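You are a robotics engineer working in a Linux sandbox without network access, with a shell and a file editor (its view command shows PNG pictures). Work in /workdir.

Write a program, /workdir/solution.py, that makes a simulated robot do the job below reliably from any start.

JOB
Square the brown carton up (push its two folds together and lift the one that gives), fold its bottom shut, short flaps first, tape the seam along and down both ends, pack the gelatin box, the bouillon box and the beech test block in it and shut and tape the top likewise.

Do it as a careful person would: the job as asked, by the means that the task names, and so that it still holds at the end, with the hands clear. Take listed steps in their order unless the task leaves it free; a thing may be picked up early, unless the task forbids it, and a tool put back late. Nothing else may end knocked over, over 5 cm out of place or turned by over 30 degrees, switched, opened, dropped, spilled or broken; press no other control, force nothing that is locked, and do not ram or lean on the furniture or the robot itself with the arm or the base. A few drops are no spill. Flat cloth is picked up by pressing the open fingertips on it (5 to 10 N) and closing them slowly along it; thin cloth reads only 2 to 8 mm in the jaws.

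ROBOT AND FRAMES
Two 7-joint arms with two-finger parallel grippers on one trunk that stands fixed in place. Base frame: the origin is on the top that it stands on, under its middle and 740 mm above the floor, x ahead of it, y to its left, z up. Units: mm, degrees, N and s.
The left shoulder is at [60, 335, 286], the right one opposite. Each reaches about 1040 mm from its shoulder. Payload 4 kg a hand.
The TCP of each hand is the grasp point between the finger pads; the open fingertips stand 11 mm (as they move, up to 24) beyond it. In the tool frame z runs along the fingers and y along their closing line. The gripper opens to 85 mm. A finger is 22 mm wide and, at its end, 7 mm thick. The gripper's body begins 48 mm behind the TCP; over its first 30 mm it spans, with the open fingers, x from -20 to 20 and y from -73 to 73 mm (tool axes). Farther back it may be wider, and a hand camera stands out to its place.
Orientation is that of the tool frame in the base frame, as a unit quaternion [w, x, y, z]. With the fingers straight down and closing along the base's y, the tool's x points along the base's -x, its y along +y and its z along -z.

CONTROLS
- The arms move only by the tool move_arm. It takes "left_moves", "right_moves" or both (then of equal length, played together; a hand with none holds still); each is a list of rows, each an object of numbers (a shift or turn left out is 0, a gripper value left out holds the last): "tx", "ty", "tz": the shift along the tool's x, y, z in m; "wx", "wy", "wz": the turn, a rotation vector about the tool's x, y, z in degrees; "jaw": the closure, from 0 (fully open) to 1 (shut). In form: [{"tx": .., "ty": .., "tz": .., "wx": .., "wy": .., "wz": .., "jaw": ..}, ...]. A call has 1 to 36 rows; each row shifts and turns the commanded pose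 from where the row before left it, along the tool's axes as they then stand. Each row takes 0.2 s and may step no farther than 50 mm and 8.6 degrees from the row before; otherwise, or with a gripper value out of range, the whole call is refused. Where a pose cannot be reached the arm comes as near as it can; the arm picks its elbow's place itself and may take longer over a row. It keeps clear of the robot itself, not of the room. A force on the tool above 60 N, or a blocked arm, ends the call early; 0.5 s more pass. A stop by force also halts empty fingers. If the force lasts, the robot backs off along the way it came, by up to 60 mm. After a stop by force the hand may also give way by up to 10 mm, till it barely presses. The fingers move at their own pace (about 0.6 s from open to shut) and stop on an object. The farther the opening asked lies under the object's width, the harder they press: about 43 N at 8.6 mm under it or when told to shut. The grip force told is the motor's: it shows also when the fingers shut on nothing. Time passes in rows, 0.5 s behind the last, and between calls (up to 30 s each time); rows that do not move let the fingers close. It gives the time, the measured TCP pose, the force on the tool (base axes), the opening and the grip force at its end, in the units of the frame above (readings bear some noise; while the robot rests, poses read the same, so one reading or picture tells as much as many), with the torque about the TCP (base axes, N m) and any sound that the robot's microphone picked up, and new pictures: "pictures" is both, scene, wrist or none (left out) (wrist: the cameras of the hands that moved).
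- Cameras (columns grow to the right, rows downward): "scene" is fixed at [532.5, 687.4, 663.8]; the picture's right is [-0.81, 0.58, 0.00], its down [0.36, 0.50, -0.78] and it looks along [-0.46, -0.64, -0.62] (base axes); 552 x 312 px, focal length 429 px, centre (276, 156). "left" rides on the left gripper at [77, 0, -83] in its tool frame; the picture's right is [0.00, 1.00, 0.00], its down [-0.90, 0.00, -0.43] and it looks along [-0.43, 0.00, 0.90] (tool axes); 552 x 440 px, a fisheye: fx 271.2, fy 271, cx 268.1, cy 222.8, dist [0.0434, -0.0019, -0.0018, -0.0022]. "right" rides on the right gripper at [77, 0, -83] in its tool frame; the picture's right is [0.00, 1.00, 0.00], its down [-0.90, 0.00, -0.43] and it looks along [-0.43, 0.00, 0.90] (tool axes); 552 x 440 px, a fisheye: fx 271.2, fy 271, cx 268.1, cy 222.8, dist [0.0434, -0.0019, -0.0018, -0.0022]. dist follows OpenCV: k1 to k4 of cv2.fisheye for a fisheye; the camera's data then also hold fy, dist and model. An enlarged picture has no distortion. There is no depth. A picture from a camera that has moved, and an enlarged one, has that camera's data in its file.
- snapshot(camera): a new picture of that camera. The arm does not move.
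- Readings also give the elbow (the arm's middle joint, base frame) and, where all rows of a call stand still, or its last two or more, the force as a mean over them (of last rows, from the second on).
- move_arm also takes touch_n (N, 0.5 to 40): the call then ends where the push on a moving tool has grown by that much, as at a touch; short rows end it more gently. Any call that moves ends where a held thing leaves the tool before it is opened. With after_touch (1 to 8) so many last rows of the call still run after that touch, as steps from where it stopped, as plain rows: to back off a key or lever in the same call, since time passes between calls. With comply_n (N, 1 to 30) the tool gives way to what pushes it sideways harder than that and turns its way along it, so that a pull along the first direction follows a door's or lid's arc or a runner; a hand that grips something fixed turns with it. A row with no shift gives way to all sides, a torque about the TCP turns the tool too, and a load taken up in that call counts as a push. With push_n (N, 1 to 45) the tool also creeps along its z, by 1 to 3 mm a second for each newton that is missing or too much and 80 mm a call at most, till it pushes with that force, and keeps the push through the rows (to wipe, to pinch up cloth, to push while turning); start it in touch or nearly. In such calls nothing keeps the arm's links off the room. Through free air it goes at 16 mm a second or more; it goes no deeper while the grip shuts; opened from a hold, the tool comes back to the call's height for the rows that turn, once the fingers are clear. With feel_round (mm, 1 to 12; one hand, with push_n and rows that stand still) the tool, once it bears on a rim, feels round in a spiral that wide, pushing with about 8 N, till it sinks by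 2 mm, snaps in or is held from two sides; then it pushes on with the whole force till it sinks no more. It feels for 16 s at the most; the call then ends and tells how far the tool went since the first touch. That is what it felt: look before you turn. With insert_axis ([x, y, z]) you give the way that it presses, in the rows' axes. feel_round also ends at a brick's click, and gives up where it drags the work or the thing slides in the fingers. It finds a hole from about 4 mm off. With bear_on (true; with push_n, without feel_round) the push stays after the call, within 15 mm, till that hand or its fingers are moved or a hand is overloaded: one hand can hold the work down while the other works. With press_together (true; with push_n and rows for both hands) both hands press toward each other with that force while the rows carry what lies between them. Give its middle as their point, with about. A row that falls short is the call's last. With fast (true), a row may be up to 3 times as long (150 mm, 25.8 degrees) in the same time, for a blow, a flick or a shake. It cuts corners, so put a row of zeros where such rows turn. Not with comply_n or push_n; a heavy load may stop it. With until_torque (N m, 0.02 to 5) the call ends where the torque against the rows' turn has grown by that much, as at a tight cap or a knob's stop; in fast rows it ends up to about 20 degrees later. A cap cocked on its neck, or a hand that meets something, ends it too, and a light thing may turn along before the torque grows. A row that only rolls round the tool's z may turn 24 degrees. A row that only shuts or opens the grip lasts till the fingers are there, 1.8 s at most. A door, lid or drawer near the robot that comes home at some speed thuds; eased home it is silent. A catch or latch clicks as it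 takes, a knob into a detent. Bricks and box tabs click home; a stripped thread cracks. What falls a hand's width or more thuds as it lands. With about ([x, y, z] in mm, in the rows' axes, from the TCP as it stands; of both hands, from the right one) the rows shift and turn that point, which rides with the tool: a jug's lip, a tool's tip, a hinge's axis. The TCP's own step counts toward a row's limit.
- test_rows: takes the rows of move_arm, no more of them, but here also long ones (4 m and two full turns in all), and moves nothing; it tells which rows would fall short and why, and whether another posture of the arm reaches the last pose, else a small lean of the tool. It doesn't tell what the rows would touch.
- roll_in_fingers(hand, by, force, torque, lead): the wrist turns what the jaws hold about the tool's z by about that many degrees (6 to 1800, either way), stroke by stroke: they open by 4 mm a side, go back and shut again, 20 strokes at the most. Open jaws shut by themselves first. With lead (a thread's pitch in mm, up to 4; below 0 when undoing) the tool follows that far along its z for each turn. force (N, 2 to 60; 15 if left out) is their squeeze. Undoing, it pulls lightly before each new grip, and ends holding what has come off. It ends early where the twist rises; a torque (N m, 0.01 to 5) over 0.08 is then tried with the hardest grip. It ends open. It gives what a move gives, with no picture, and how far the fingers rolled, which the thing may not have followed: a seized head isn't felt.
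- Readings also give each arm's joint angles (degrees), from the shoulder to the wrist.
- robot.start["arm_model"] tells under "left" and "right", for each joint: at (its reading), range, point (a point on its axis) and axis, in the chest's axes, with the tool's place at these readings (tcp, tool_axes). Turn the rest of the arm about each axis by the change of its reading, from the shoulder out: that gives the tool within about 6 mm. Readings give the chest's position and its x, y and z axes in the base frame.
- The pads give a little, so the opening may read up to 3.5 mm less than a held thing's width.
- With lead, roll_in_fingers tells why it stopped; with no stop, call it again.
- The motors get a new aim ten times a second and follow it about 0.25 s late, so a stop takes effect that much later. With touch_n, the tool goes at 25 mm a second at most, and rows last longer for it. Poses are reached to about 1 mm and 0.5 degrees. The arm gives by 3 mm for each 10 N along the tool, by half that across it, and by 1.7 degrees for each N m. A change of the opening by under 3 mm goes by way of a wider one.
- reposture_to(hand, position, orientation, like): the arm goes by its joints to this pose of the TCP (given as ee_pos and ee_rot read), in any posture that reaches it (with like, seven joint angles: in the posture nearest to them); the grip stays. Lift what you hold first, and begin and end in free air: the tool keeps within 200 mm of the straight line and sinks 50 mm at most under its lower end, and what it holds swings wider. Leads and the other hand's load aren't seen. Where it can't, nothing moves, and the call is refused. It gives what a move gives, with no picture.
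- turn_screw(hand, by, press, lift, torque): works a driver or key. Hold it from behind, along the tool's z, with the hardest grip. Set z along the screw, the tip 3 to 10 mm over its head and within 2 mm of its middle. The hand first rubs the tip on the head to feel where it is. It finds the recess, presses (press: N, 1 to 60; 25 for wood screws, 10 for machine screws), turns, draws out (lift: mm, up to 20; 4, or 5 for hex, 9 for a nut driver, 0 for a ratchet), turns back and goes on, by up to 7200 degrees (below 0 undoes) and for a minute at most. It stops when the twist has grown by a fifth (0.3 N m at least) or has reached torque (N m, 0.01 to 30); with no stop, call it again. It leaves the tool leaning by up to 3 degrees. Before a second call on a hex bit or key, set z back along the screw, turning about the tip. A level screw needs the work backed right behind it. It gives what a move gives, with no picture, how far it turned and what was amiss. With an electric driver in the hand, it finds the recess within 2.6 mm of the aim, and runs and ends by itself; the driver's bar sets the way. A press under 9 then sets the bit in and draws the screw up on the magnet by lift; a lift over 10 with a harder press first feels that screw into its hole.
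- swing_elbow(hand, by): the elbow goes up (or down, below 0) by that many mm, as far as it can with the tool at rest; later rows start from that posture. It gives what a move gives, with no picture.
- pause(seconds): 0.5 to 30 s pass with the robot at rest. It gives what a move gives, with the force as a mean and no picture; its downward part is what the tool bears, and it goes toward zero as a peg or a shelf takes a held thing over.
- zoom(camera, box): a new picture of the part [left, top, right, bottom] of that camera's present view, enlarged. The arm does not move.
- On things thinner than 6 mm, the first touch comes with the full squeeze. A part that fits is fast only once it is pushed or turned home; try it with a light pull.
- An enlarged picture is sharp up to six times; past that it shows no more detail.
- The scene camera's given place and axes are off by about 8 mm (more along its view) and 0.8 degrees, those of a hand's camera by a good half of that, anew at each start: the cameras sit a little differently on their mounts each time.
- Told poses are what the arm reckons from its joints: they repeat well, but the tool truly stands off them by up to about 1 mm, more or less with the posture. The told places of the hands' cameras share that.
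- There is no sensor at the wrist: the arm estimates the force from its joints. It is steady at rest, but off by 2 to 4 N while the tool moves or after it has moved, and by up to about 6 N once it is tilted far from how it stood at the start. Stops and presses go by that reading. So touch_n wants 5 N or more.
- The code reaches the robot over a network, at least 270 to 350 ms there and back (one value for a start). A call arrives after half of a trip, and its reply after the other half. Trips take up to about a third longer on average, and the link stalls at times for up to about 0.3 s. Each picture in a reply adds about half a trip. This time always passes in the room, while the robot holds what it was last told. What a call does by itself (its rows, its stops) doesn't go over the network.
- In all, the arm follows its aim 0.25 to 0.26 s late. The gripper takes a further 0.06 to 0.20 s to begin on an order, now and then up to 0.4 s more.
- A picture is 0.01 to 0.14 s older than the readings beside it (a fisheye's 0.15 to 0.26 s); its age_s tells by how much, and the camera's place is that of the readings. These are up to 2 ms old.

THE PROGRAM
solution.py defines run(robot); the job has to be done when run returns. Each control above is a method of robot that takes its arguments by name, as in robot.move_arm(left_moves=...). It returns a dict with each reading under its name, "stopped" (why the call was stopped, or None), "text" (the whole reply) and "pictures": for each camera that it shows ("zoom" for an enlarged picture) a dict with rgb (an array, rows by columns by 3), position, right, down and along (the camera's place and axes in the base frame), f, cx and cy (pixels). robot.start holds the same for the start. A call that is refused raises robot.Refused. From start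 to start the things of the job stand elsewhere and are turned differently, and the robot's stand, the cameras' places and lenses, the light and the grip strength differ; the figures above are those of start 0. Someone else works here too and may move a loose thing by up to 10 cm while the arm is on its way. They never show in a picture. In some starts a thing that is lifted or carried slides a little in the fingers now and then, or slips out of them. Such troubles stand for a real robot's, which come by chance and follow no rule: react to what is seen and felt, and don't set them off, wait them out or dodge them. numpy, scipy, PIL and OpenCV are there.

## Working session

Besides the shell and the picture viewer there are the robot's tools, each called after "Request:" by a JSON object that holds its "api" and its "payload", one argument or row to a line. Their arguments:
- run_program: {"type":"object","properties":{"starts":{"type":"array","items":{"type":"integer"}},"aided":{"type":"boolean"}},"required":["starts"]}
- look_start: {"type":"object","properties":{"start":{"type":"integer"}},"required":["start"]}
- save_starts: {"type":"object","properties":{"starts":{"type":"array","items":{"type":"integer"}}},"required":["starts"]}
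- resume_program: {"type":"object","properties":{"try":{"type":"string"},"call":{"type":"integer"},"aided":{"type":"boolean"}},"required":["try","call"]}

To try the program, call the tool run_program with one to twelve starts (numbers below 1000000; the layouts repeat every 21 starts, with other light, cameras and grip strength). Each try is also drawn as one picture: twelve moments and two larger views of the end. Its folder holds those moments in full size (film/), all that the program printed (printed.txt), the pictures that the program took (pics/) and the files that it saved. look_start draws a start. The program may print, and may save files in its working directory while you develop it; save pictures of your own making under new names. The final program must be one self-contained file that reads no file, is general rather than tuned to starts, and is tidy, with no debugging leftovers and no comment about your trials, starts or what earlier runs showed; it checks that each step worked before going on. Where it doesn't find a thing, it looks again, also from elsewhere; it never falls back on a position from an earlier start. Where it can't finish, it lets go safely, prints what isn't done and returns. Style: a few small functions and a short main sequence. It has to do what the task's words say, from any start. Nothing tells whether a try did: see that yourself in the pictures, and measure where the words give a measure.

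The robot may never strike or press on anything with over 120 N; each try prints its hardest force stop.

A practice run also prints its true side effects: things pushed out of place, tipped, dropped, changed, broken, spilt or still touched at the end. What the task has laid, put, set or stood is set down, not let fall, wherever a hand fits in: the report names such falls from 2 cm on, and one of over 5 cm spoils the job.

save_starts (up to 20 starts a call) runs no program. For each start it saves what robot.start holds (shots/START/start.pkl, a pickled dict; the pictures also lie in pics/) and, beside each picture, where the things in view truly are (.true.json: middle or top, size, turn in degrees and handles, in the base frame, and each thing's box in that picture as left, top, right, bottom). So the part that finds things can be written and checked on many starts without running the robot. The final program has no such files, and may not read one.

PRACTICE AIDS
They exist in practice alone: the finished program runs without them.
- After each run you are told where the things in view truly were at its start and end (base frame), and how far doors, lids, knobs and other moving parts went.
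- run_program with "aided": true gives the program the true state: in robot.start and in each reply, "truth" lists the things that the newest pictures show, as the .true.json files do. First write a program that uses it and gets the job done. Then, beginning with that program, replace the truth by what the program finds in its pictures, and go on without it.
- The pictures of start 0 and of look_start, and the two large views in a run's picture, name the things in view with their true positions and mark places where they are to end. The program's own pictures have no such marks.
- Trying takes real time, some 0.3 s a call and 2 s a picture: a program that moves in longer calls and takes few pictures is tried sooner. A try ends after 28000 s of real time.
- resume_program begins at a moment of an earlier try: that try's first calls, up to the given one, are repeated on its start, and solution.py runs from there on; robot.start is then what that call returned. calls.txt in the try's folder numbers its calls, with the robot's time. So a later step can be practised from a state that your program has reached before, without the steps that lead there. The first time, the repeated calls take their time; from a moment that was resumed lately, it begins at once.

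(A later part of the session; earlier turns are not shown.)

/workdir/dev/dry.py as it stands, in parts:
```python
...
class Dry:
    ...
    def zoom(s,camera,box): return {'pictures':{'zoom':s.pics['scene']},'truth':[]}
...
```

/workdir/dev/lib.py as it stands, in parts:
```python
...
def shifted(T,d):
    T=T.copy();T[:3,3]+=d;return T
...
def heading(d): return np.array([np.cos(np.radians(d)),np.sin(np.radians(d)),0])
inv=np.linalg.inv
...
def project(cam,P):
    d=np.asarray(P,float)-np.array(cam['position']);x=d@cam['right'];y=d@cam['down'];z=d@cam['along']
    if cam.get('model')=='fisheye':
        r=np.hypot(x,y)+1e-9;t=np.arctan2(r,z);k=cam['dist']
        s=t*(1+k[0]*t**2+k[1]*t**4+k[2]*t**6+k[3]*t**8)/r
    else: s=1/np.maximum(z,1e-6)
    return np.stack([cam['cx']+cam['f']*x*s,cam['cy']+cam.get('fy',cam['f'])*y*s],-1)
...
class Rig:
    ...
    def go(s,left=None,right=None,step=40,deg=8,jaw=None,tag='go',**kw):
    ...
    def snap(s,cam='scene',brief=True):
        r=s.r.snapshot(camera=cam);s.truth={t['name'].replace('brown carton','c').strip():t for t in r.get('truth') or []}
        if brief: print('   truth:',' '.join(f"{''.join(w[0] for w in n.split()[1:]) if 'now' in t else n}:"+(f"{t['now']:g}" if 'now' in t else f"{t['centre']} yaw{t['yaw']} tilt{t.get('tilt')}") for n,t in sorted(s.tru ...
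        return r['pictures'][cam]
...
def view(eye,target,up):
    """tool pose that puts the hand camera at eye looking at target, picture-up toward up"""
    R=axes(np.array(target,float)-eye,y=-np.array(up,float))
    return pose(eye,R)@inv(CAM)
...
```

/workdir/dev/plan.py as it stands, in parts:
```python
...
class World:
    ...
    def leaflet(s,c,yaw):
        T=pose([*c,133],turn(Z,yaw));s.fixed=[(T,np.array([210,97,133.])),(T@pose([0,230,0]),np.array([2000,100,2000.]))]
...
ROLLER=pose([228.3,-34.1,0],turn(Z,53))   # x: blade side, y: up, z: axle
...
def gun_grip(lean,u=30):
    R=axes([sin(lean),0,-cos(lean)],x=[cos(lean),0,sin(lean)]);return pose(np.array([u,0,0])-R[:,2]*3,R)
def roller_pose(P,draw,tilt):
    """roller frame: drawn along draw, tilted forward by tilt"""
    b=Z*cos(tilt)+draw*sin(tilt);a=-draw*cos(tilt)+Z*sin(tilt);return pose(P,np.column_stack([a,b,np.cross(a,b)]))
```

```bash
cd /workdir; ls; ls dev runs; cat dev/lib.py
```

```text
dev
pics
runs
shots
solution.py
start0
dev:
__pycache__
dry.py
hand.png
lib.py
plan.py
sheet.py
topview.py

runs:
002_start1
003_start12
004_start12
005_start12
006_start0
007_start0
008_start16
009_start12
010_start2
011_start2
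012_start2
013_start2
014_start2
015_start2
016_start2
017_start2
018_start2
019_start12
import numpy as np, cv2, time, pickle
from scipy.spatial.transform import Rotation as Rot, Slerp
np.set_printoptions(precision=1, suppress=True, linewidth=170)
X,Y,Z=np.eye(3)
def unit(v):
    v=np.asarray(v,float); return v/np.linalg.norm(v)
def turn(axis,deg): return Rot.from_rotvec(unit(axis)*np.radians(deg)).as_matrix()
def pose(p,R=np.eye(3)):
    T=np.eye(4);T[:3,:3]=R;T[:3,3]=p;return T
def axes(z,y=None,x=None):
    z=unit(z)
    if y is None: y=np.cross(z,x)
    x=unit(np.cross(y,z)); return np.column_stack([x,np.cross(z,x),z])
def shifted(T,d):
    T=T.copy();T[:3,3]+=d;return T
def about(T,point,axis,deg):
    R=turn(axis,deg);point=np.asarray(point,float);return pose(point-R@point,R)@T
def quat(R):
    q=Rot.from_matrix(R).as_quat();return [float(q[3]),*map(float,q[:3])]
def unquat(q): return Rot.from_quat([*q[1:],q[0]]).as_matrix()
def heading(d): return np.array([np.cos(np.radians(d)),np.sin(np.radians(d)),0])
inv=np.linalg.inv
class Kin:
    def __init__(s,m,chest):
        s.at=np.array(m['at']);s.rng=np.array(m['range']);s.pt=np.array(m['point'])+chest
        s.ax=np.array([unit(a) for a in m['axis']]);s.T0=pose(np.array(m['tcp'])+chest,Rot.from_matrix(np.array(m['tool_axes']).T).as_matrix())
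        s.K=np.array([np.cross(np.eye(3),a) for a in s.ax]);s.K2=s.K@s.K
    def fk(s,q):
        d=np.radians(np.asarray(q)-s.at)[:,None,None];Rs=np.eye(3)+np.sin(d)*s.K+(1-np.cos(d))*s.K2
        R=np.eye(3);t=np.zeros(3);P=np.empty((7,3));A=np.empty((7,3))
        for i in range(7):
            P[i]=R@s.pt[i]+t;A[i]=R@s.ax[i]
            R=R@Rs[i];t=P[i]-R@s.pt[i]
        return pose(t,R)@s.T0,P,A
    def ik(s,T,q,n=60):
        q=np.array(q,float)
        for _ in range(n):
            F,P,A=s.fk(q)
            e=np.r_[T[:3,3]-F[:3,3],200*Rot.from_matrix(T[:3,:3]@F[:3,:3].T).as_rotvec()]
            ne=np.linalg.norm(e)
            if ne<0.3: break
            J=np.vstack([np.cross(A,F[:3,3]-P).T,200*A.T])
            e*=min(1,120/ne)
            free=np.ones(7)
            for k in range(2):
                Jf=J*free
                dq=np.degrees(Jf.T@np.linalg.solve(Jf@Jf.T+100*np.eye(6),e))
                bad=(q+dq<s.rng[:,0])|(q+dq>s.rng[:,1])
                if not bad.any(): break
                if k==0: q=np.where(bad,np.clip(q+dq,s.rng[:,0],s.rng[:,1]),q);free=1.0*~bad
            q=np.clip(q+dq,s.rng[:,0],s.rng[:,1])
        return q,ne
def project(cam,P):
    d=np.asarray(P,float)-np.array(cam['position']);x=d@cam['right'];y=d@cam['down'];z=d@cam['along']
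    if cam.get('model')=='fisheye':
        r=np.hypot(x,y)+1e-9;t=np.arctan2(r,z);k=cam['dist']
        s=t*(1+k[0]*t**2+k[1]*t**4+k[2]*t**6+k[3]*t**8)/r
    else: s=1/np.maximum(z,1e-6)
    return np.stack([cam['cx']+cam['f']*x*s,cam['cy']+cam.get('fy',cam['f'])*y*s],-1)
def ray(cam,uv):
    uv=np.asarray(uv,float);x=(uv[...,0]-cam['cx'])/cam['f'];y=(uv[...,1]-cam['cy'])/cam.get('fy',cam['f'])
    z=np.ones_like(x)
    if cam.get('model')=='fisheye':
        r=np.hypot(x,y)+1e-9;t=r.copy();k=cam['dist']
        for _ in range(10): t=r/(1+k[0]*t**2+k[1]*t**4+k[2]*t**6+k[3]*t**8)
        x,y,z=x*np.sin(t)/r,y*np.sin(t)/r,np.cos(t)
    d=x[...,None]*np.array(cam['right'])+y[...,None]*np.array(cam['down'])+z[...,None]*np.array(cam['along'])
    return d/np.linalg.norm(d,axis=-1,keepdims=True)
def on_level(cam,uv,z):
    d=ray(cam,uv);p=np.array(cam['position']);return p+d*((z-p[2])/d[...,2])[...,None]
def between(A,B,u):
    w=Rot.from_matrix(A[:3,:3].T@B[:3,:3]).as_rotvec()
    return pose(A[:3,3]+(B[:3,3]-A[:3,3])*u,A[:3,:3]@Rot.from_rotvec(w*u).as_matrix())
def gap(A,B): return np.linalg.norm(A[:3,3]-B[:3,3]),np.degrees(Rot.from_matrix(A[:3,:3].T@B[:3,:3]).magnitude())
class Rig:
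    def __init__(s,robot,prev=None):
        s.log=[];s.r=robot;s.last=robot.start
        d=pickle.load(open('/workdir/shots/0/start.pkl','rb'))
        s.kin={h:Kin(d['arm_model'][h],np.array(d['chest position'])) for h in('left','right')}
        if 'left_ee_pos' not in s.last: s.last=robot.pause(seconds=0.5)
        s.aim={h:s.at(h) for h in('left','right')}
        if prev:
            import glob
            s.log=[a for a in pickle.load(open(glob.glob(f'/workdir/runs/{prev}*/aims.pkl')[0],'rb')) if a[0]['clock']<=s.last['clock']+0.01]
            s.aim=dict(s.log[-1][1])
    def note(s):
        s.log.append(({k:v for k,v in s.last.items() if k not in('pictures','truth')},dict(s.aim)))
        if s.r.__class__.__name__!='Dry': pickle.dump(s.log,open('aims.pkl','wb'))
    def at(s,h): return pose(s.last[h+'_ee_pos'],unquat(s.last[h+'_ee_rot']))
    def q(s,h): return np.array(s.last[h+'_joint angles'])
    def force(s,h): return np.array(s.last[h+'_ft_force'])
    def show(s,tag='',hands=('left','right')):
        r=s.last
        extra=[l for l in r['text'].split('\n') if not l.startswith(('left_','right_','chest','clock','pictures')) and 'joints allow' not in l]
        for h in hands:
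            print(f"{tag} t={r['clock']:.0f} {h[0]} p={np.array(r[h+'_ee_pos'])} err={s.at(h)[:3,3]-s.aim[h][:3,3]},{gap(s.at(h),s.aim[h])[1]:.1f} F={s.force(h)} w={r[h+'_grip_width']} q={s.q(h).round().astype(int)}",*extra)
    def rows(s,paths,step=40,deg=8,jaw=None):
        cur={h:s.aim[h] for h in paths};out={h:[] for h in paths};ends={h:[] for h in paths}
        n=max(len(p) for p in paths.values())
        for i in range(n):
            tg={h:p[min(i,len(p)-1)] for h,p in paths.items()}
            k=max(1,*[int(np.ceil(max(gap(cur[h],tg[h])[0]/step,gap(cur[h],tg[h])[1]/deg)-1e-6)) for h in paths])
            for h in paths:
                prev=cur[h]
                for j in range(k):
                    T=between(cur[h],tg[h],(j+1)/k);D=inv(prev)@T;prev=T
                    v=np.r_[D[:3,3]/1000,np.degrees(Rot.from_matrix(D[:3,:3]).as_rotvec())]
                    row=dict(zip(('tx','ty','tz','wx','wy','wz'),map(float,v)))
                    if jaw and h in jaw: row['jaw']=float(jaw[h])
                    out[h].append(row);ends[h].append(T)
                cur[h]=tg[h]
        return out,ends
    def go(s,left=None,right=None,step=40,deg=8,jaw=None,tag='go',**kw):
        paths={h:([p] if isinstance(p,np.ndarray) else list(p)) for h,p in(('left',left),('right',right)) if p is not None}
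        if jaw is not None and not isinstance(jaw,dict): jaw={h:jaw for h in paths}
        rows,ends=s.rows(paths,step,deg,jaw);n=len(next(iter(rows.values())))
        for i in range(0,n,36):
            s.last=s.r.move_arm(**{h+'_moves':rows[h][i:i+36] for h in paths},**kw)
            for h in paths: s.aim[h]=ends[h][min(i+35,n-1)]
            if s.last['stopped'] or 'out of reach' in s.last['text']: break
        if tag: s.show(tag,paths)
        if s.last['stopped'] or 'out of reach' in s.last['text']:
            for h in paths: s.aim[h]=s.at(h)
        s.note()
        return s.last
    def test(s,left=None,right=None):
        paths={h:([p] if isinstance(p,np.ndarray) else list(p)) for h,p in(('left',left),('right',right)) if p is not None}
        rows,_=s.rows(paths,1000,170)
        return s.r.test_rows(**{h+'_moves':rows[h] for h in paths})
    def grip(s,h,jaw,tag='grip'):
        s.last=s.r.move_arm(**{h+'_moves':[{'jaw':float(jaw)}]});s.note();s.show(tag,[h]);return s.last
    def jump(s,h,T,like=None,tag='jump'):
        kw={} if like is None else {'like':[float(a) for a in like]}
        s.last=s.r.reposture_to(hand=h,position=[float(a) for a in T[:3,3]],orientation=quat(T[:3,:3]),**kw)
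        s.aim[h]=T.copy()
        s.note()
        if tag: s.show(tag,[h])
    def wait(s,t=0.5,tag='wait'):
        s.last=s.r.pause(seconds=t)
        if tag: s.show(tag)
    def snap(s,cam='scene',brief=True):
        r=s.r.snapshot(camera=cam);s.truth={t['name'].replace('brown carton','c').strip():t for t in r.get('truth') or []}
        if brief: print('   truth:',' '.join(f"{''.join(w[0] for w in n.split()[1:]) if 'now' in t else n}:"+(f"{t['now']:g}" if 'now' in t else f"{t['centre']} yaw{t['yaw']} tilt{t.get('tilt')}") for n,t in sorted(s.truth.items(),key=lambda a:a[0].split()[::-1]) if n.startswith('c') and 'inside' not in n and 'leaflet' not in n))
        return r['pictures'][cam]
    def zoom(s,cam,pic,P,half):
        u,v=project(pic,P);H,W=pic['rgb'].shape[:2];hv=half*H/W
        u=np.clip(u,half,W-half);v=np.clip(v,hv,H-hv)
        return s.r.zoom(camera=cam,box=[int(u-half),int(v-hv),int(u+half),int(v+hv)])['pictures']['zoom']
CAM=pose([77,0,-83],np.column_stack([[0,1,0],[-0.9026,0,-0.4305],[-0.4305,0,0.9026]]))
def view(eye,target,up):
    """tool pose that puts the hand camera at eye looking at target, picture-up toward up"""
    R=axes(np.array(target,float)-eye,y=-np.array(up,float))
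    return pose(eye,R)@inv(CAM)
def follow(kin,q,path,step=40,deg=10):
    qs=[];prev=path[0]
    for T in path:
        d,a=gap(prev,T);k=max(1,int(np.ceil(max(d/step,a/deg))))
        for j in range(k):
            q,e=kin.ik(between(prev,T,(j+1)/k),q,60 if not qs else 10)
            if e>1: return None
            qs.append(q)
        prev=T
    return np.array(qs)
def posture(g,h,path,n=40,seed=0,verbose=False):
    kin=g.kin[h];rs=np.random.RandomState(seed);best=None
    q0=g.q(h)
    for i in range(n):
        q=q0 if i==0 else rs.uniform(kin.rng[:,0],kin.rng[:,1])*0.8
        qs=follow(kin,q,path)
        if qs is None: continue
        m=np.minimum(qs-kin.rng[:,0],kin.rng[:,1]-qs).min(0)
        el=min(kin.fk(a)[1][3,2] for a in qs[::3])
        sc=np.minimum(m,25).sum()+min(el,550)*0.15-np.abs(qs[0]-q0).max()*0.1
        if best is None or sc>best[0]: best=(sc,qs[0],m,el)
    print('posture',h,best)
    return best[1]
def save(g,name='state'):
    if not g.r.__class__.__name__=='Dry': pickle.dump({k:v for k,v in g.last.items() if k!='pictures'},open(name+'.pkl','wb'))
TIPS=np.array([[a,b,23.7] for a in(11,-11) for b in(5,-5)])
def corner_at(P,R,d):
    c=TIPS@R.T;return pose(P-c[np.argmax(c@d)],R)
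def lowest(T): return (TIPS@T[:3,:3].T+T[:3,3])[:,2].min()
def rad(a): return np.radians(a)
def sin(a): return np.sin(np.radians(a))
def cos(a): return np.cos(np.radians(a))
```

```bash
cd /workdir; cat dev/plan.py; cat dev/dry.py; cat dev/sheet.py; cat solution.py
```

```text
from lib import *
HANDS=('left','right')
OTHER={'left':'right','right':'left'}
def hand_balls(w):
    y=w/2+6;s=w/85
    return np.array([[0,y,12-13*s,11],[0,-y,12-13*s,11],[0,y+8,-18-13*s,17],[0,-y-8,-18-13*s,17],[0,42+12*s,-62-5*s,20],[0,-42-12*s,-62-5*s,20],[0,0,-72,25],
      [0,0,-120,42],[-40,0,-100,22],[80,0,-100,20],[57,26,-152,24],[57,-26,-152,24],[0,0,-170,40],[0,0,-215,40],[0,0,-260,48]],float)
def balls(kin,q,extra):
    T,P,A=kin.fk(q)
    u=np.linspace(0,1,7)[:,None];v=np.linspace(0,1,6)[1:,None]
    arm=np.c_[np.vstack([P[1]+(P[3]-P[1])*u,P[3]+(P[5]-P[3])*v]),[62,55,50,48,48,55,62,55,45,42,42,52]]
    return np.vstack([arm,np.c_[extra[:,:3]@T[:3,:3].T+T[:3,3],extra[:,3]]])
POLE=np.array([[0,0,15,55],[40,0,72,34],[0,0,72,34],[-50,0,72,38]]+[[-0.125*(z-80),0,z,24] for z in range(110,1100,40)],float)
BASES=np.array([[60,s*330,z,50] for s in(1,-1) for z in(25,75,125,175,225)],float)
def box_gap(B,T,half):
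    d=np.abs((B[:,:3]-T[:3,3])@T[:3,:3])-half
    return np.linalg.norm(np.maximum(d,0),axis=1)+np.minimum(d.max(1),0)-B[:,3]
def ball_gap(A,B):
    return (np.linalg.norm(A[:,None,:3]-B[None,:,:3],axis=2)-A[:,None,3]-B[None,:,3]).min()
class World:
    def __init__(s,g):
        s.g=g;s.fixed=[];s.loose={};s.load={h:np.zeros((0,4)) for h in HANDS}
    def checker(s,h,loose=True,other=True,w=None):
        g=s.g;o=OTHER[h];ex=np.vstack([hand_balls(g.last[h+'_grip_width'] if w is None else w),s.load[h]])
        obst=[POLE,BASES]
        if other is not False: obst.append(balls(g.kin[o],g.q(o) if other is True else other,np.vstack([hand_balls(g.last[o+'_grip_width']),s.load[o]])))
        obst=np.vstack(obst);boxes=s.fixed+(list(s.loose.values()) if loose else [])
        def room(q):
            B=balls(g.kin[h],q,ex)
            lo=(B[:,2]-B[:,3]);lo=lo.min() if loose else lo[:12].min()
            return min(lo,ball_gap(B[3:],obst),ball_gap(B[11:],B[:4]),ball_gap(B[12:24],B[4:9]),*[box_gap(B[1:],*b).min() for b in boxes])
        return room
    def posture(s,h,path,n=40,seed=0,other=True,w=None):
        g=s.g;kin=g.kin[h];rs=np.random.RandomState(seed);best=None;q0=g.q(h);room=s.checker(h,False,other,w)
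        for i in range(n):
            q=q0 if i==0 else rs.uniform(kin.rng[:,0],kin.rng[:,1])*0.8
            qs=follow(kin,q,path)
            if qs is None: continue
            m=np.minimum(qs-kin.rng[:,0],kin.rng[:,1]-qs).min(0);c=min(room(a) for a in qs)
            sc=np.sqrt(np.minimum(m,30)).sum()*8+np.sqrt(np.clip(c,0,80))*10+min(c,0)*10-np.abs(qs[0]-q0).max()*0.08+min(np.abs(qs[:,[1,5]]).min(),20)
            if best is None or sc>best[0]: best=(sc,qs[0],m.min(),c)
        print('posture',h,best and (best[1],round(best[2]),round(best[3])))
        return best[1]
    def route(s,h,goal,margin=25):
        g=s.g;kin=g.kin[h];q0=np.clip(g.q(h),*kin.rng.T);room=s.checker(h);rs=np.random.RandomState(0)
        r0,r1=room(q0),room(goal)
        def ok(q): return room(q)>min(margin,r0-2+0.7*np.abs(q-q0).max(),r1-2+0.7*np.abs(q-goal).max())
        def free(a,b):
            n=int(np.abs(a-b).max()/3)+2
            return all(ok(a+(b-a)*u) for u in rs.permutation(np.linspace(0,1,n)[1:]))
        if free(q0,goal): return [q0,goal]
        trees=[[(q0,None)],[(goal,None)]];path=None
        def grow(t,q):
            i=int(np.argmin([np.linalg.norm(a-q) for a,_ in t]))
            while True:
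                a=t[i][0];d=np.abs(q-a).max();b=q if d<20 else a+(q-a)*20/d
                if not free(a,b): return i,False
                t.append((b,i));i=len(t)-1
                if d<20: return i,True
        def chain(t,i): return [] if i is None else chain(t,t[i][1])+[t[i][0]]
        for k in range(1500):
            u=rs.rand();q=np.clip(q0+(goal-q0)*u+rs.randn(7)*(25+k/5),*kin.rng.T)
            i,_=grow(trees[k%2],q);j,done=grow(trees[1-k%2],trees[k%2][i][0])
            if done:
                if k%2: i,j=j,i
                path=chain(trees[0],i)+chain(trees[1],j)[::-1][1:];break
        if path is None: raise RuntimeError(f'no route {r0} {r1}')
        out=[path[0]];i=0
        while i<len(path)-1:
            i=next(j for j in range(len(path)-1,i,-1) if j==i+1 or free(path[i],path[j]));out.append(path[i])
        return out
    def travel(s,h,goal,T=None):
        g=s.g;kin=g.kin[h];path=s.route(h,goal);n=0;t0=g.last['clock']
        def hops(a,b):
            p=np.array([kin.fk(a+(b-a)*u)[0][:3,3] for u in np.linspace(0,1,9)])
            if p[:,2].min()>min(p[0,2],p[-1,2])-30 and np.linalg.norm(p-np.linspace(p[0],p[-1],9),axis=1).max()<130: return [b]
            return hops(a,(a+b)/2)+hops((a+b)/2,b)
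        qs=[q for a,b in zip(path,path[1:]) for q in hops(a,b)]
        for q in qs:
            g.jump(h,T if (q is qs[-1] and T is not None) else kin.fk(q)[0],q,tag=None)
            if np.abs(g.q(h)-q).max()>3: print('hop off',q,g.q(h))
        g.show(f'travel {len(qs)} hops {g.last["clock"]-t0:.0f}s',[h])
    def reach(s,h,path,**kw):
        path=[path] if isinstance(path,np.ndarray) else path
        s.travel(h,s.posture(h,path,**kw),path[0])
    def leaflet(s,c,yaw):
        T=pose([*c,133],turn(Z,yaw));s.fixed=[(T,np.array([210,97,133.])),(T@pose([0,230,0]),np.array([2000,100,2000.]))]
GUN_BALLS=np.array([[u,0,0,20] for u in(-50,-25,0,25,50)]+[[123+30*cos(a),26+30*sin(a),0,30] for a in range(0,360,45)]+[[195,-15,0,28],[222,-30,0,28]],float)
ROLLER=pose([228.3,-34.1,0],turn(Z,53))   # x: blade side, y: up, z: axle
def moved(T,B): return np.c_[B[:,:3]@T[:3,:3].T+T[:3,3],B[:,3]]
def gun_frame(t):
    R=turn(Z,t['yaw']);return pose(np.array(t['centre'])-R@[89.2,18.4,0],R)
def gun_grip(lean,u=30):
    R=axes([sin(lean),0,-cos(lean)],x=[cos(lean),0,sin(lean)]);return pose(np.array([u,0,0])-R[:,2]*3,R)
def roller_pose(P,draw,tilt):
    """roller frame: drawn along draw, tilted forward by tilt"""
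    b=Z*cos(tilt)+draw*sin(tilt);a=-draw*cos(tilt)+Z*sin(tilt);return pose(P,np.column_stack([a,b,np.cross(a,b)]))
"""Kinematic stand-in for the robot: python3 dev/dry.py START|state.pkl [file]"""
import sys,runpy,copy
sys.path.insert(0,'/workdir/dev')
from plan import *
def state(src):
    if ':' not in src: return pickle.load(open(f'/workdir/shots/{src}/start.pkl','rb'))
    import glob
    run,call=src.split(':');run=glob.glob(f'/workdir/runs/{run}*')[0]
    t=float(open(run+'/calls.txt').read().split('\n')[int(call)-1].split()[1])
    return [a for a in pickle.load(open(run+'/aims.pkl','rb')) if a[0]['clock']<=t+0.06][-1][0]
class Dry:
    class Refused(Exception): pass
    def __init__(s,src):
        s.start=state(src);s.s=dict(s.start);s.s['text']='';s.s['stopped']=None
        d=pickle.load(open('/workdir/shots/0/start.pkl','rb'));s.pics=d['pictures']
        s.kin={h:Kin(d['arm_model'][h],np.array(d['chest position'])) for h in HANDS};s.dry=True
    def set(s,h,q,T):
        s.s[h+'_joint angles']=list(q);s.s[h+'_ee_pos']=list(T[:3,3]);s.s[h+'_ee_rot']=quat(T[:3,:3])
    def move_arm(s,**kw):
        s.s['text']=''
        for h in HANDS:
            rows=kw.get(h+'_moves')
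            if not rows: continue
            T=pose(s.s[h+'_ee_pos'],unquat(s.s[h+'_ee_rot']));q=s.s[h+'_joint angles']
            for r in rows:
                T=T@pose([1000*r.get(k,0) for k in('tx','ty','tz')],Rot.from_rotvec(np.radians([r.get(k,0) for k in('wx','wy','wz')])).as_matrix())
                q,e=s.kin[h].ik(T,q)
                if e>2: s.s['text']=f'!!!! {h} SHORT {e:.0f}'
                if 'jaw' in r: s.s[h+'_grip_width']=round(85*(1-r['jaw']),1)
            s.set(h,q,T);n=len(rows)
        s.s['clock']+=0.2*n+0.8
        return dict(s.s)
    def reposture_to(s,hand,position,orientation,like=None):
        T=pose(position,unquat(orientation));q,e=s.kin[hand].ik(T,like or s.s[hand+'_joint angles']);s.set(hand,q,T);s.s['clock']+=4;return dict(s.s)
    def pause(s,seconds): s.s['clock']+=seconds;return dict(s.s)
    def test_rows(s,**kw): return {'text':'dry'}
    def snapshot(s,camera): return {'pictures':s.pics,'truth':[]}
    def zoom(s,camera,box): return {'pictures':{'zoom':s.pics['scene']},'truth':[]}
if __name__=='__main__':
    runpy.run_path(sys.argv[2] if len(sys.argv)>2 else '/workdir/solution.py')['run'](Dry(sys.argv[1]))
import sys,glob,os
from PIL import Image,ImageDraw
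run=sorted(glob.glob('/workdir/runs/'+sys.argv[1]+'*'))[-1]
pat=sys.argv[2] if len(sys.argv)>2 else '*'
cols=int(sys.argv[3]) if len(sys.argv)>3 else 3
sl=eval('slice(%s)'%sys.argv[4]) if len(sys.argv)>4 else slice(None)
sc=float(sys.argv[5]) if len(sys.argv)>5 else 1
fs=[f for f in sorted(glob.glob(run+'/pics/'+pat+'.png')) if not os.path.basename(f).startswith('000')][sl]
ims=[Image.open(f).convert('RGB') for f in fs]
ims=[i.resize((int(i.width*sc),int(i.height*sc)),Image.LANCZOS) for i in ims]
W=max(i.width for i in ims)
rows=[ims[i:i+cols] for i in range(0,len(ims),cols)]
M=Image.new('RGB',(W*min(cols,len(ims)),sum(max(i.height for i in r) for r in rows)));y=0;k=0
for r in rows:
    for j,i in enumerate(r):
        M.paste(i,(j*W,y));ImageDraw.Draw(M).text((j*W+3,y+2),os.path.basename(fs[k])[:-4],fill=(255,255,0));k+=1
    y+=max(i.height for i in r)
M.save('/tmp/s.png');print(run,len(fs),M.size)
import sys,os
sys.path.insert(0,'/workdir/dev')
from plan import *
def run(robot):
    g=Rig(robot);t0=time.time();W=World(g);W.leaflet([-250,-9],128)
    G=pose([-298.1,461.1,29],turn(Z,-124.2));H=gun_grip(45)
    W.loose['gun']=(G@pose([89,18,0]),np.array([155,63,30.]))
    g.go(left=g.aim['left'],jaw=0.35,tag=None)
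    T=G@H
    W.reach('left',[shifted(T,80*Z),T,shifted(T,200*Z)])
    g.go(left=T,step=15);g.grip('left',1);print(g.last['left_finger_force'],g.last['left_ft_torque']);g.snap('left')
    g.go(left=shifted(T,150*Z),step=15);print(g.last['left_ft_torque']);g.snap('left');print(g.truth.get('red tape gun'))
    del W.loose['gun'];W.load['left']=moved(inv(H),GUN_BALLS)
    d=heading(-20);P=np.array([120,120,0.])
    tool=lambda s,z,tilt:roller_pose(P+s*d+z*Z,d,tilt)@inv(ROLLER)@H
    W.reach('right',[view([330,-150,230],P+40*d+30*Z,[0,0,-1])],other=False)
    W.reach('left',[tool(0,80,0),tool(0,20,0),tool(100,20,0),tool(100,30,-30)])
    g.snap('left');g.snap('right');print(g.truth.get('red tape gun'),(g.at('left')@inv(H)@[89.2,18.4,0,1]))
    print(time.time()-t0)
```

```bash
cd /workdir; cat runs/019*/calls.txt | cut -c1-150; cat runs/019*/printed.txt | cut -c1-260; ls runs/019*/pics; python3 dev/sheet.py 019 '*' 2 '-2,None' 1.3
```

```text
1 1.1 s move_arm
2 6.4 s reposture_to
3 14.8 s reposture_to
4 16.8 s move_arm
5 18.3 s move_arm
6 18.6 s snapshot
7 21.6 s move_arm
8 21.9 s snapshot
9 27.2 s reposture_to
10 32.3 s reposture_to
11 36.1 s reposture_to
12 39.5 s reposture_to
13 42.1 s reposture_to
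14 45.3 s reposture_to
15 47.8 s reposture_to
16 48.1 s snapshot
17 48.6 s snapshot
posture left (array([ 92.9, -89.1, -79.1, 117.4, -59.7,  60.9, -35.3]), 27, 113)
hop off [102.4 -64.8  -2.3 109.3 -10.5  76.   51.8] [ 48.  -55.7  24.2 109.8 -40.9 107.3 109.4]
travel 2 hops 14s t=15 l p=[-313.6  437.9  111.2] err=[ 0.2 -0.1  0.1],0.2 F=[0.  1.3 1. ] w=55.2 q=[ 93 -89 -79 118 -60  60 -35]
go t=17 l p=[-313.7  437.9   31.1] err=[ 0.1 -0.1 -0. ],0.2 F=[2.3 0.5 1. ] w=55.2 q=[ 94 -96 -88 118 -69  57 -39]
grip t=18 l p=[-313.6  437.7   31.4] err=[ 0.2 -0.3  0.3],0.3 F=[1.1 0.5 1.3] w=22.0 q=[ 93 -96 -88 118 -69  57 -39]
33.1 [0.18, 0.1, 0.15]
   truth: c:[99.0, 123.0, 2.0] yaw123.0 tilt0 bbf:0 fbf:0 lbf:0 btf:0 rtf:-0 bw:178 lw:2 rw:2
go t=22 l p=[-313.8  438.2  181.1] err=[-0.   0.2 -0. ],0.7 F=[ 1.3  0.2 -2.6] w=22.0 q=[ 93 -81 -73 115 -51  64 -34]
[0.64, 0.07, -0.14]
   truth: c:[99.0, 123.0, 2.0] yaw123.0 tilt0 fbf:0 lbf:0 rbf:-0 btf:0 rtf:-0 bw:178 lw:2 rw:2
{'name': 'red tape gun', 'centre': [-333.0, 378.0, 178.0], 'size': [307.0, 125.0, 58.0], 'yaw': -124.0, 'tilt': 0, 'foot_top_z': [148.0, 208.0], 'handles': [[-295.0, 465.0, 178.0]]}
posture right (array([-117.5,  -23. , -125.5,  119.8,  130.5,  -72.6,  142.9]), 25, 145)
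hop off [-35.2  -1.9 -61.5  98.5  64.8   5.5 139.2] [-29.8  -1.8 -56.4  98.7  67.5   5.5 136.8]
hop off [-117.5  -23.  -125.5  119.8  130.5  -72.6  142.9] [-115.3  -24.1 -122.1  120.   129.2  -73.8  144.4]
travel 2 hops 11s t=32 r p=[269.2 -59.6 199.7] err=[ 0.1 -0.1  0.1],0.4 F=[-0.8  0.8 -0.1] w=85.2 q=[-115  -24 -122  120  129  -74  144]
posture left (array([ -27.1,   34. ,  -56.7,  117.3,  -24.8,   67.9, -101.6]), 12, 49)
hop off [ -4.1   7.  -79.4 129.3 -26.4  77.2 -85.9] [ -2.2   5.7 -76.2 129.3 -27.1  77.9 -84.2]
travel 5 hops 16s t=48 l p=[209.   90.1 260.8] err=[0.5 0.  0.2],0.5 F=[ 1.   1.3 -1.1] w=22.0 q=[ -26   32  -54  117  -26   69 -100]
   truth: c:[99.0, 123.0, 2.0] yaw123.0 tilt0 bbf:0 fbf:0 lbf:0 btf:0 ftf:0 ltf:0 bw:178 lw:2
   truth: c:[99.0, 123.0, 2.0] yaw123.0 tilt0 bbf:0 fbf:0 lbf:0 btf:0 ftf:0 ltf:0 bw:178 lw:2
{'name': 'red tape gun', 'centre': [157.0, 105.0, 217.0], 'size': [307.0, 125.0, 58.0], 'yaw': 162.0, 'tilt': 91, 'foot_top_z': [56.0, 378.0], 'handles': [[223.0, 83.0, 282.0]]} [160.1 106.  222.7   1. ]
83.85351395606995
000_left.json
000_left.png
000_right.json
000_right.png
000_scene.json
000_scene.png
008_left.json
008_left.png
011_left.json
011_left.png
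023_left.json
023_left.png
024_right.json
024_right.png
/workdir/runs/019_start12 2 (1434, 572)
```

View /tmp/s.png

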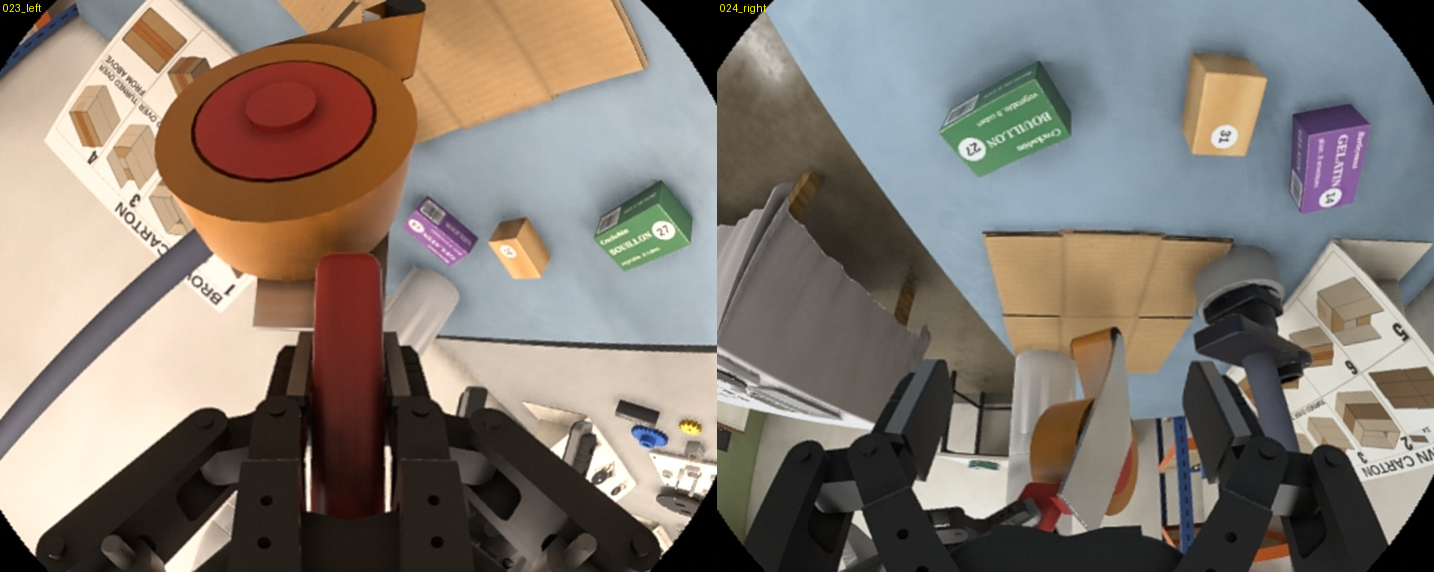

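```bash
cd /workdir; cat > solution.py <<'E'
import sys,os
sys.path.insert(0,'/workdir/dev')
from plan import *
def run(robot):
    g=Rig(robot,'019');W=World(g);W.leaflet([-250,-9],128)
    H=gun_grip(45)
    d=heading(-20);P=np.array([120,120,0.])
    tool=lambda s,z,tilt:roller_pose(P+s*d+z*Z,d,tilt)@inv(ROLLER)@H
    g.go(right=view([190,-150,150],P+40*d+30*Z,[0,0,-1]))
    pic=g.snap('right')
    def look(s):
        r=g.r.zoom(camera='right',box=box(pic,P+s*d+30*Z,80))
        for t in r.get('truth') or []:
            if 'tape' in t['name'] or 'strip' in t['name']: print('   ',t)
    def box(pic,P,half):
        u,v=project(pic,P);return [int(u-half),int(v-half),int(u+half),int(v+half)]
    g.go(left=tool(-20,55,0))
    look(-20)
    g.go(left=tool(-20,20,0),step=2,touch_n=8);print(g.last['left_ft_torque'])
    look(-20)
    T=g.aim['left']
    for s in (10,30,60):
        g.go(left=shifted(T,s*d),step=4);print(g.last['left_ft_torque'])
    look(10);g.snap('right')
    print(g.truth.keys())
E
python3 dev/dry.py 019:17 | cut -c1-200
```

```text
go t=49 r p=[176.3 -38.2 134.9] err=[ 0.4  0.5 -0.2],0.4 F=[ 1.2 -0.5 -0.4] w=85.2 q=[-92 -51 -86 145 104 -95 153] !!!! right SHORT 25
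   truth: 
go t=50 l p=[190.4  97.1 235.7] err=[0.7 0.2 0.1],0.5 F=[ 1.   1.3 -1.1] w=22.0 q=[-26  34 -53 122 -26  64 -97] 
go t=55 l p=[190.6  97.2 200.7] err=[0.9 0.3 0.1],0.5 F=[ 1.   1.3 -1.1] w=22.0 q=[-23  39 -51 124 -24  57 -95] 
[0.37, -0.3, 0.09]
go t=56 l p=[200.   93.8 200.8] err=[0.9 0.3 0.2],0.5 F=[ 1.   1.3 -1.1] w=22.0 q=[-22  40 -50 123 -23  58 -96] 
[0.37, -0.3, 0.09]
go t=58 l p=[218.8  86.9 200.8] err=[0.9 0.3 0.3],0.5 F=[ 1.   1.3 -1.1] w=22.0 q=[-21  41 -49 119 -23  60 -97] 
[0.37, -0.3, 0.09]
go t=60 l p=[246.9  76.6 201. ] err=[0.9 0.2 0.4],0.5 F=[ 1.   1.3 -1.1] w=22.0 q=[-18  43 -48 114 -21  62 -99] 
[0.37, -0.3, 0.09]
   truth: 
dict_keys([])
```

```bash
cd /workdir; sed -i 's/view(\[190,-150,150\]/view([230,-110,150]/' solution.py; python3 dev/dry.py 019:17 | cut -c1-200 | head -1
```

```text
go t=49 r p=[195.2  -4.  129.5] err=[ 0.6  0.4 -0. ],0.4 F=[ 1.2 -0.5 -0.4] w=85.2 q=[-108  -28 -129  141   98  -59  154] 
```

Request:
{"api": "resume_program", "payload": {
  "try": "019_start12",
  "call": 17,
  "aided": true
}}

```text
start 12: the program ran to its end; ended at 64 s after 11 calls; force stops 0; side effects: loan tape gun is still touched; picture: runs/020_start12/film.png
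truly, at the start (base frame, mm): brown carton middle [99.0, 123.0, 2.0], turned 123.0 degrees; gelatin box middle [85.0, -157.0, 15.0], turned 148.0 degrees; brown carton inside top [137.0, 147.0, 79.0], turned 123.0 degrees; bouillon box middle [300.0, -28.0, 16.0], turned 61.0 degrees; beech test block middle [194.0, -123.0, 18.0], turned 129.0 degrees; brown carton left bottom flap middle [190.0, 140.0, 8.0], turned to 0.0 degrees (shut 90.0, open 0.0); brown carton front bottom flap middle [174.0, 172.0, 2.0], turned to 0.0 degrees (shut 90.0, open 0.0); brown carton left wall middle [119.0, 94.0, 8.0], turned to 2.0 degrees (shut 90.0, open 0.0); brown carton back bottom flap middle [92.0, 297.0, 11.0], turned to 0.0 degrees (shut 90.0, open 0.0)
truly, at the end (base frame, mm): brown carton middle [99.0, 123.0, 2.0], turned 123.0 degrees; gelatin box middle [85.0, -157.0, 15.0], turned 148.0 degrees; brown carton inside top [137.0, 147.0, 79.0], turned 123.0 degrees; bouillon box middle [300.0, -28.0, 16.0], turned 61.0 degrees; beech test block middle [194.0, -123.0, 18.0], turned 129.0 degrees; red tape gun middle [193.0, 91.0, 165.0], turned 162.0 degrees; brown carton left wall middle [119.0, 94.0, 8.0], turned to 2.0 degrees (shut 90.0, open 0.0); brown carton left bottom flap middle [190.0, 140.0, 8.0], turned to 0.0 degrees (shut 90.0, open 0.0); brown carton left top flap middle [48.0, 47.0, 8.0], turned to 0.0 degrees (shut 90.0, open 0.0); brown carton front bottom flap middle [174.0, 172.0, 2.0], turned to 0.0 degrees (shut 90.0, open 0.0); brown carton front top flap middle [25.0, 74.0, 2.0], turned to 0.0 degrees (shut 90.0, open 0.0); brown carton back wall middle [17.0, 248.0, 11.0], turned to 178.0 degrees (shut 90.0, open 0.0); brown carton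 back bottom flap middle [92.0, 297.0, 11.0], turned to 0.0 degrees (shut 90.0, open 0.0); brown carton back top flap middle [-57.0, 200.0, 11.0], turned to 0.0 degrees (shut 90.0, open 0.0); carton leaflet middle [-250.0, -9.0, 133.0], turned 128.0 degrees
truly, parts that move: brown carton left bottom flap turns from 90 (shut) to 0 (open) degrees: 0 at the start, 0 to 0 on the way, 0 at the end; brown carton front bottom flap turns from 90 (shut) to 0 (open) degrees: 0 at the start, 0 to 0 on the way, 0 at the end; brown carton left wall turns from 90 (shut) to 0 (open) degrees: 2 at the start, 2 to 2 on the way, 2 at the end; brown carton back bottom flap turns from 90 (shut) to 0 (open) degrees: 0 at the start, 0 to 0 on the way, 0 at the end; brown carton back top flap turns from 90 (shut) to 0 (open) degrees: 0 at the start, 0 to 0 on the way, 0 at the end; brown carton back wall turns from 90 (shut) to 0 (open) degrees: 178 at the start, 178 to 178 on the way, 178 at the end; brown carton left top flap turns from 90 (shut) to 0 (open) degrees: 0 at the start, 0 to 0 on the way, 0 at the end; brown carton front top flap turns from 90 (shut) to 0 (open) degrees: 0 at the start, 0 to 0 on the way, 0 at the end
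go t=50 r p=[195.4  -3.8 128.7] err=[ 0.7  0.6 -0.9],0.2 F=[-2.  -0.2 -1.5] w=85.2 q=[-110  -28 -130  140   99  -59  154]
   truth: c:[99.0, 123.0, 2.0] yaw123.0 tilt0 bbf:0 fbf:0 lbf:0 btf:0 ftf:0 ltf:0 bw:178 lw:2
go t=52 l p=[189.6  97.3 235.7] err=[-0.1  0.4  0.1],0.2 F=[ 1.5  0.7 -1.6] w=22.0 q=[-26  34 -53 123 -26  64 -96]
    {'name': 'red tape gun', 'centre': [137.0, 112.0, 192.0], 'size': [307.0, 125.0, 58.0], 'yaw': 162.0, 'tilt': 91, 'foot_top_z': [32.0, 353.0], 'handles': [[203.0, 90.0, 257.0]]}
go t=56 l p=[190.   96.4 209.8] err=[ 0.3 -0.5  9.2],0.6 F=[ 1.5  1.2 -0.8] w=22.0 q=[-23  38 -50 124 -25  60 -95] stopped in row 16 (left hand): the force on the tool changed by as much as was asked; the commanded pose now lies on the row's line, as far along as the tool got
[0.28, -0.16, 0.12]
    {'name': 'red tape gun', 'centre': [137.0, 111.0, 167.0], 'size': [307.0, 125.0, 58.0], 'yaw': 162.0, 'tilt': 91, 'foot_top_z': [7.0, 327.0], 'handles': [[204.0, 89.0, 230.0]]}
go t=58 l p=[199.1  93.4 209.6] err=[-0.3  0.4 -0.2],0.1 F=[1.  2.9 2.9] w=22.0 q=[-22  38 -49 122 -24  60 -95]
[0.39, 0.04, 0.33]
go t=60 l p=[218.2  86.4 209.4] err=[ 0.   0.3 -0.4],0.3 F=[1.  2.4 2.1] w=22.0 q=[-20  40 -48 118 -24  62 -96]
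[0.31, 0.21, 0.31]
go t=63 l p=[246.3  75.9 208.6] err=[-0.1  0.  -1.2],0.5 F=[1.  1.9 2.3] w=22.0 q=[-18  42 -47 113 -23  64 -98]
[0.3, 0.03, 0.06]
    {'name': 'red tape gun', 'centre': [193.0, 91.0, 165.0], 'size': [307.0, 125.0, 58.0], 'yaw': 162.0, 'tilt': 91, 'foot_top_z': [5.0, 326.0], 'handles': [[260.0, 69.0, 229.0]]}
   truth: c:[99.0, 123.0, 2.0] yaw123.0 tilt0 bbf:0 fbf:0 lbf:0 btf:0 ftf:0 ltf:0 bw:178 lw:2
dict_keys(['c', 'gelatin box', 'c inside', 'bouillon box', 'beech test block', 'red tape gun', 'c left wall', 'c left bottom flap', 'c left top flap', 'c front bottom flap', 'c front top flap', 'c back wall', 'c back bottom flap', 'c back top flap', 'carton leaflet'])
```

```bash
cd /workdir; cat runs/020*/calls.txt | tail -12; python3 dev/sheet.py 020 '*' 3 '0,None' 1
```

```text
17 48.6 s snapshot
18 50.3 s move_arm
19 50.6 s snapshot
20 51.8 s move_arm
21 52.2 s zoom
22 56.5 s move_arm
23 56.8 s zoom
24 58.4 s move_arm
25 60.3 s move_arm
26 62.7 s move_arm
27 63.0 s zoom
28 63.5 s snapshot
/workdir/runs/020_start12 6 (1656, 1104)
```

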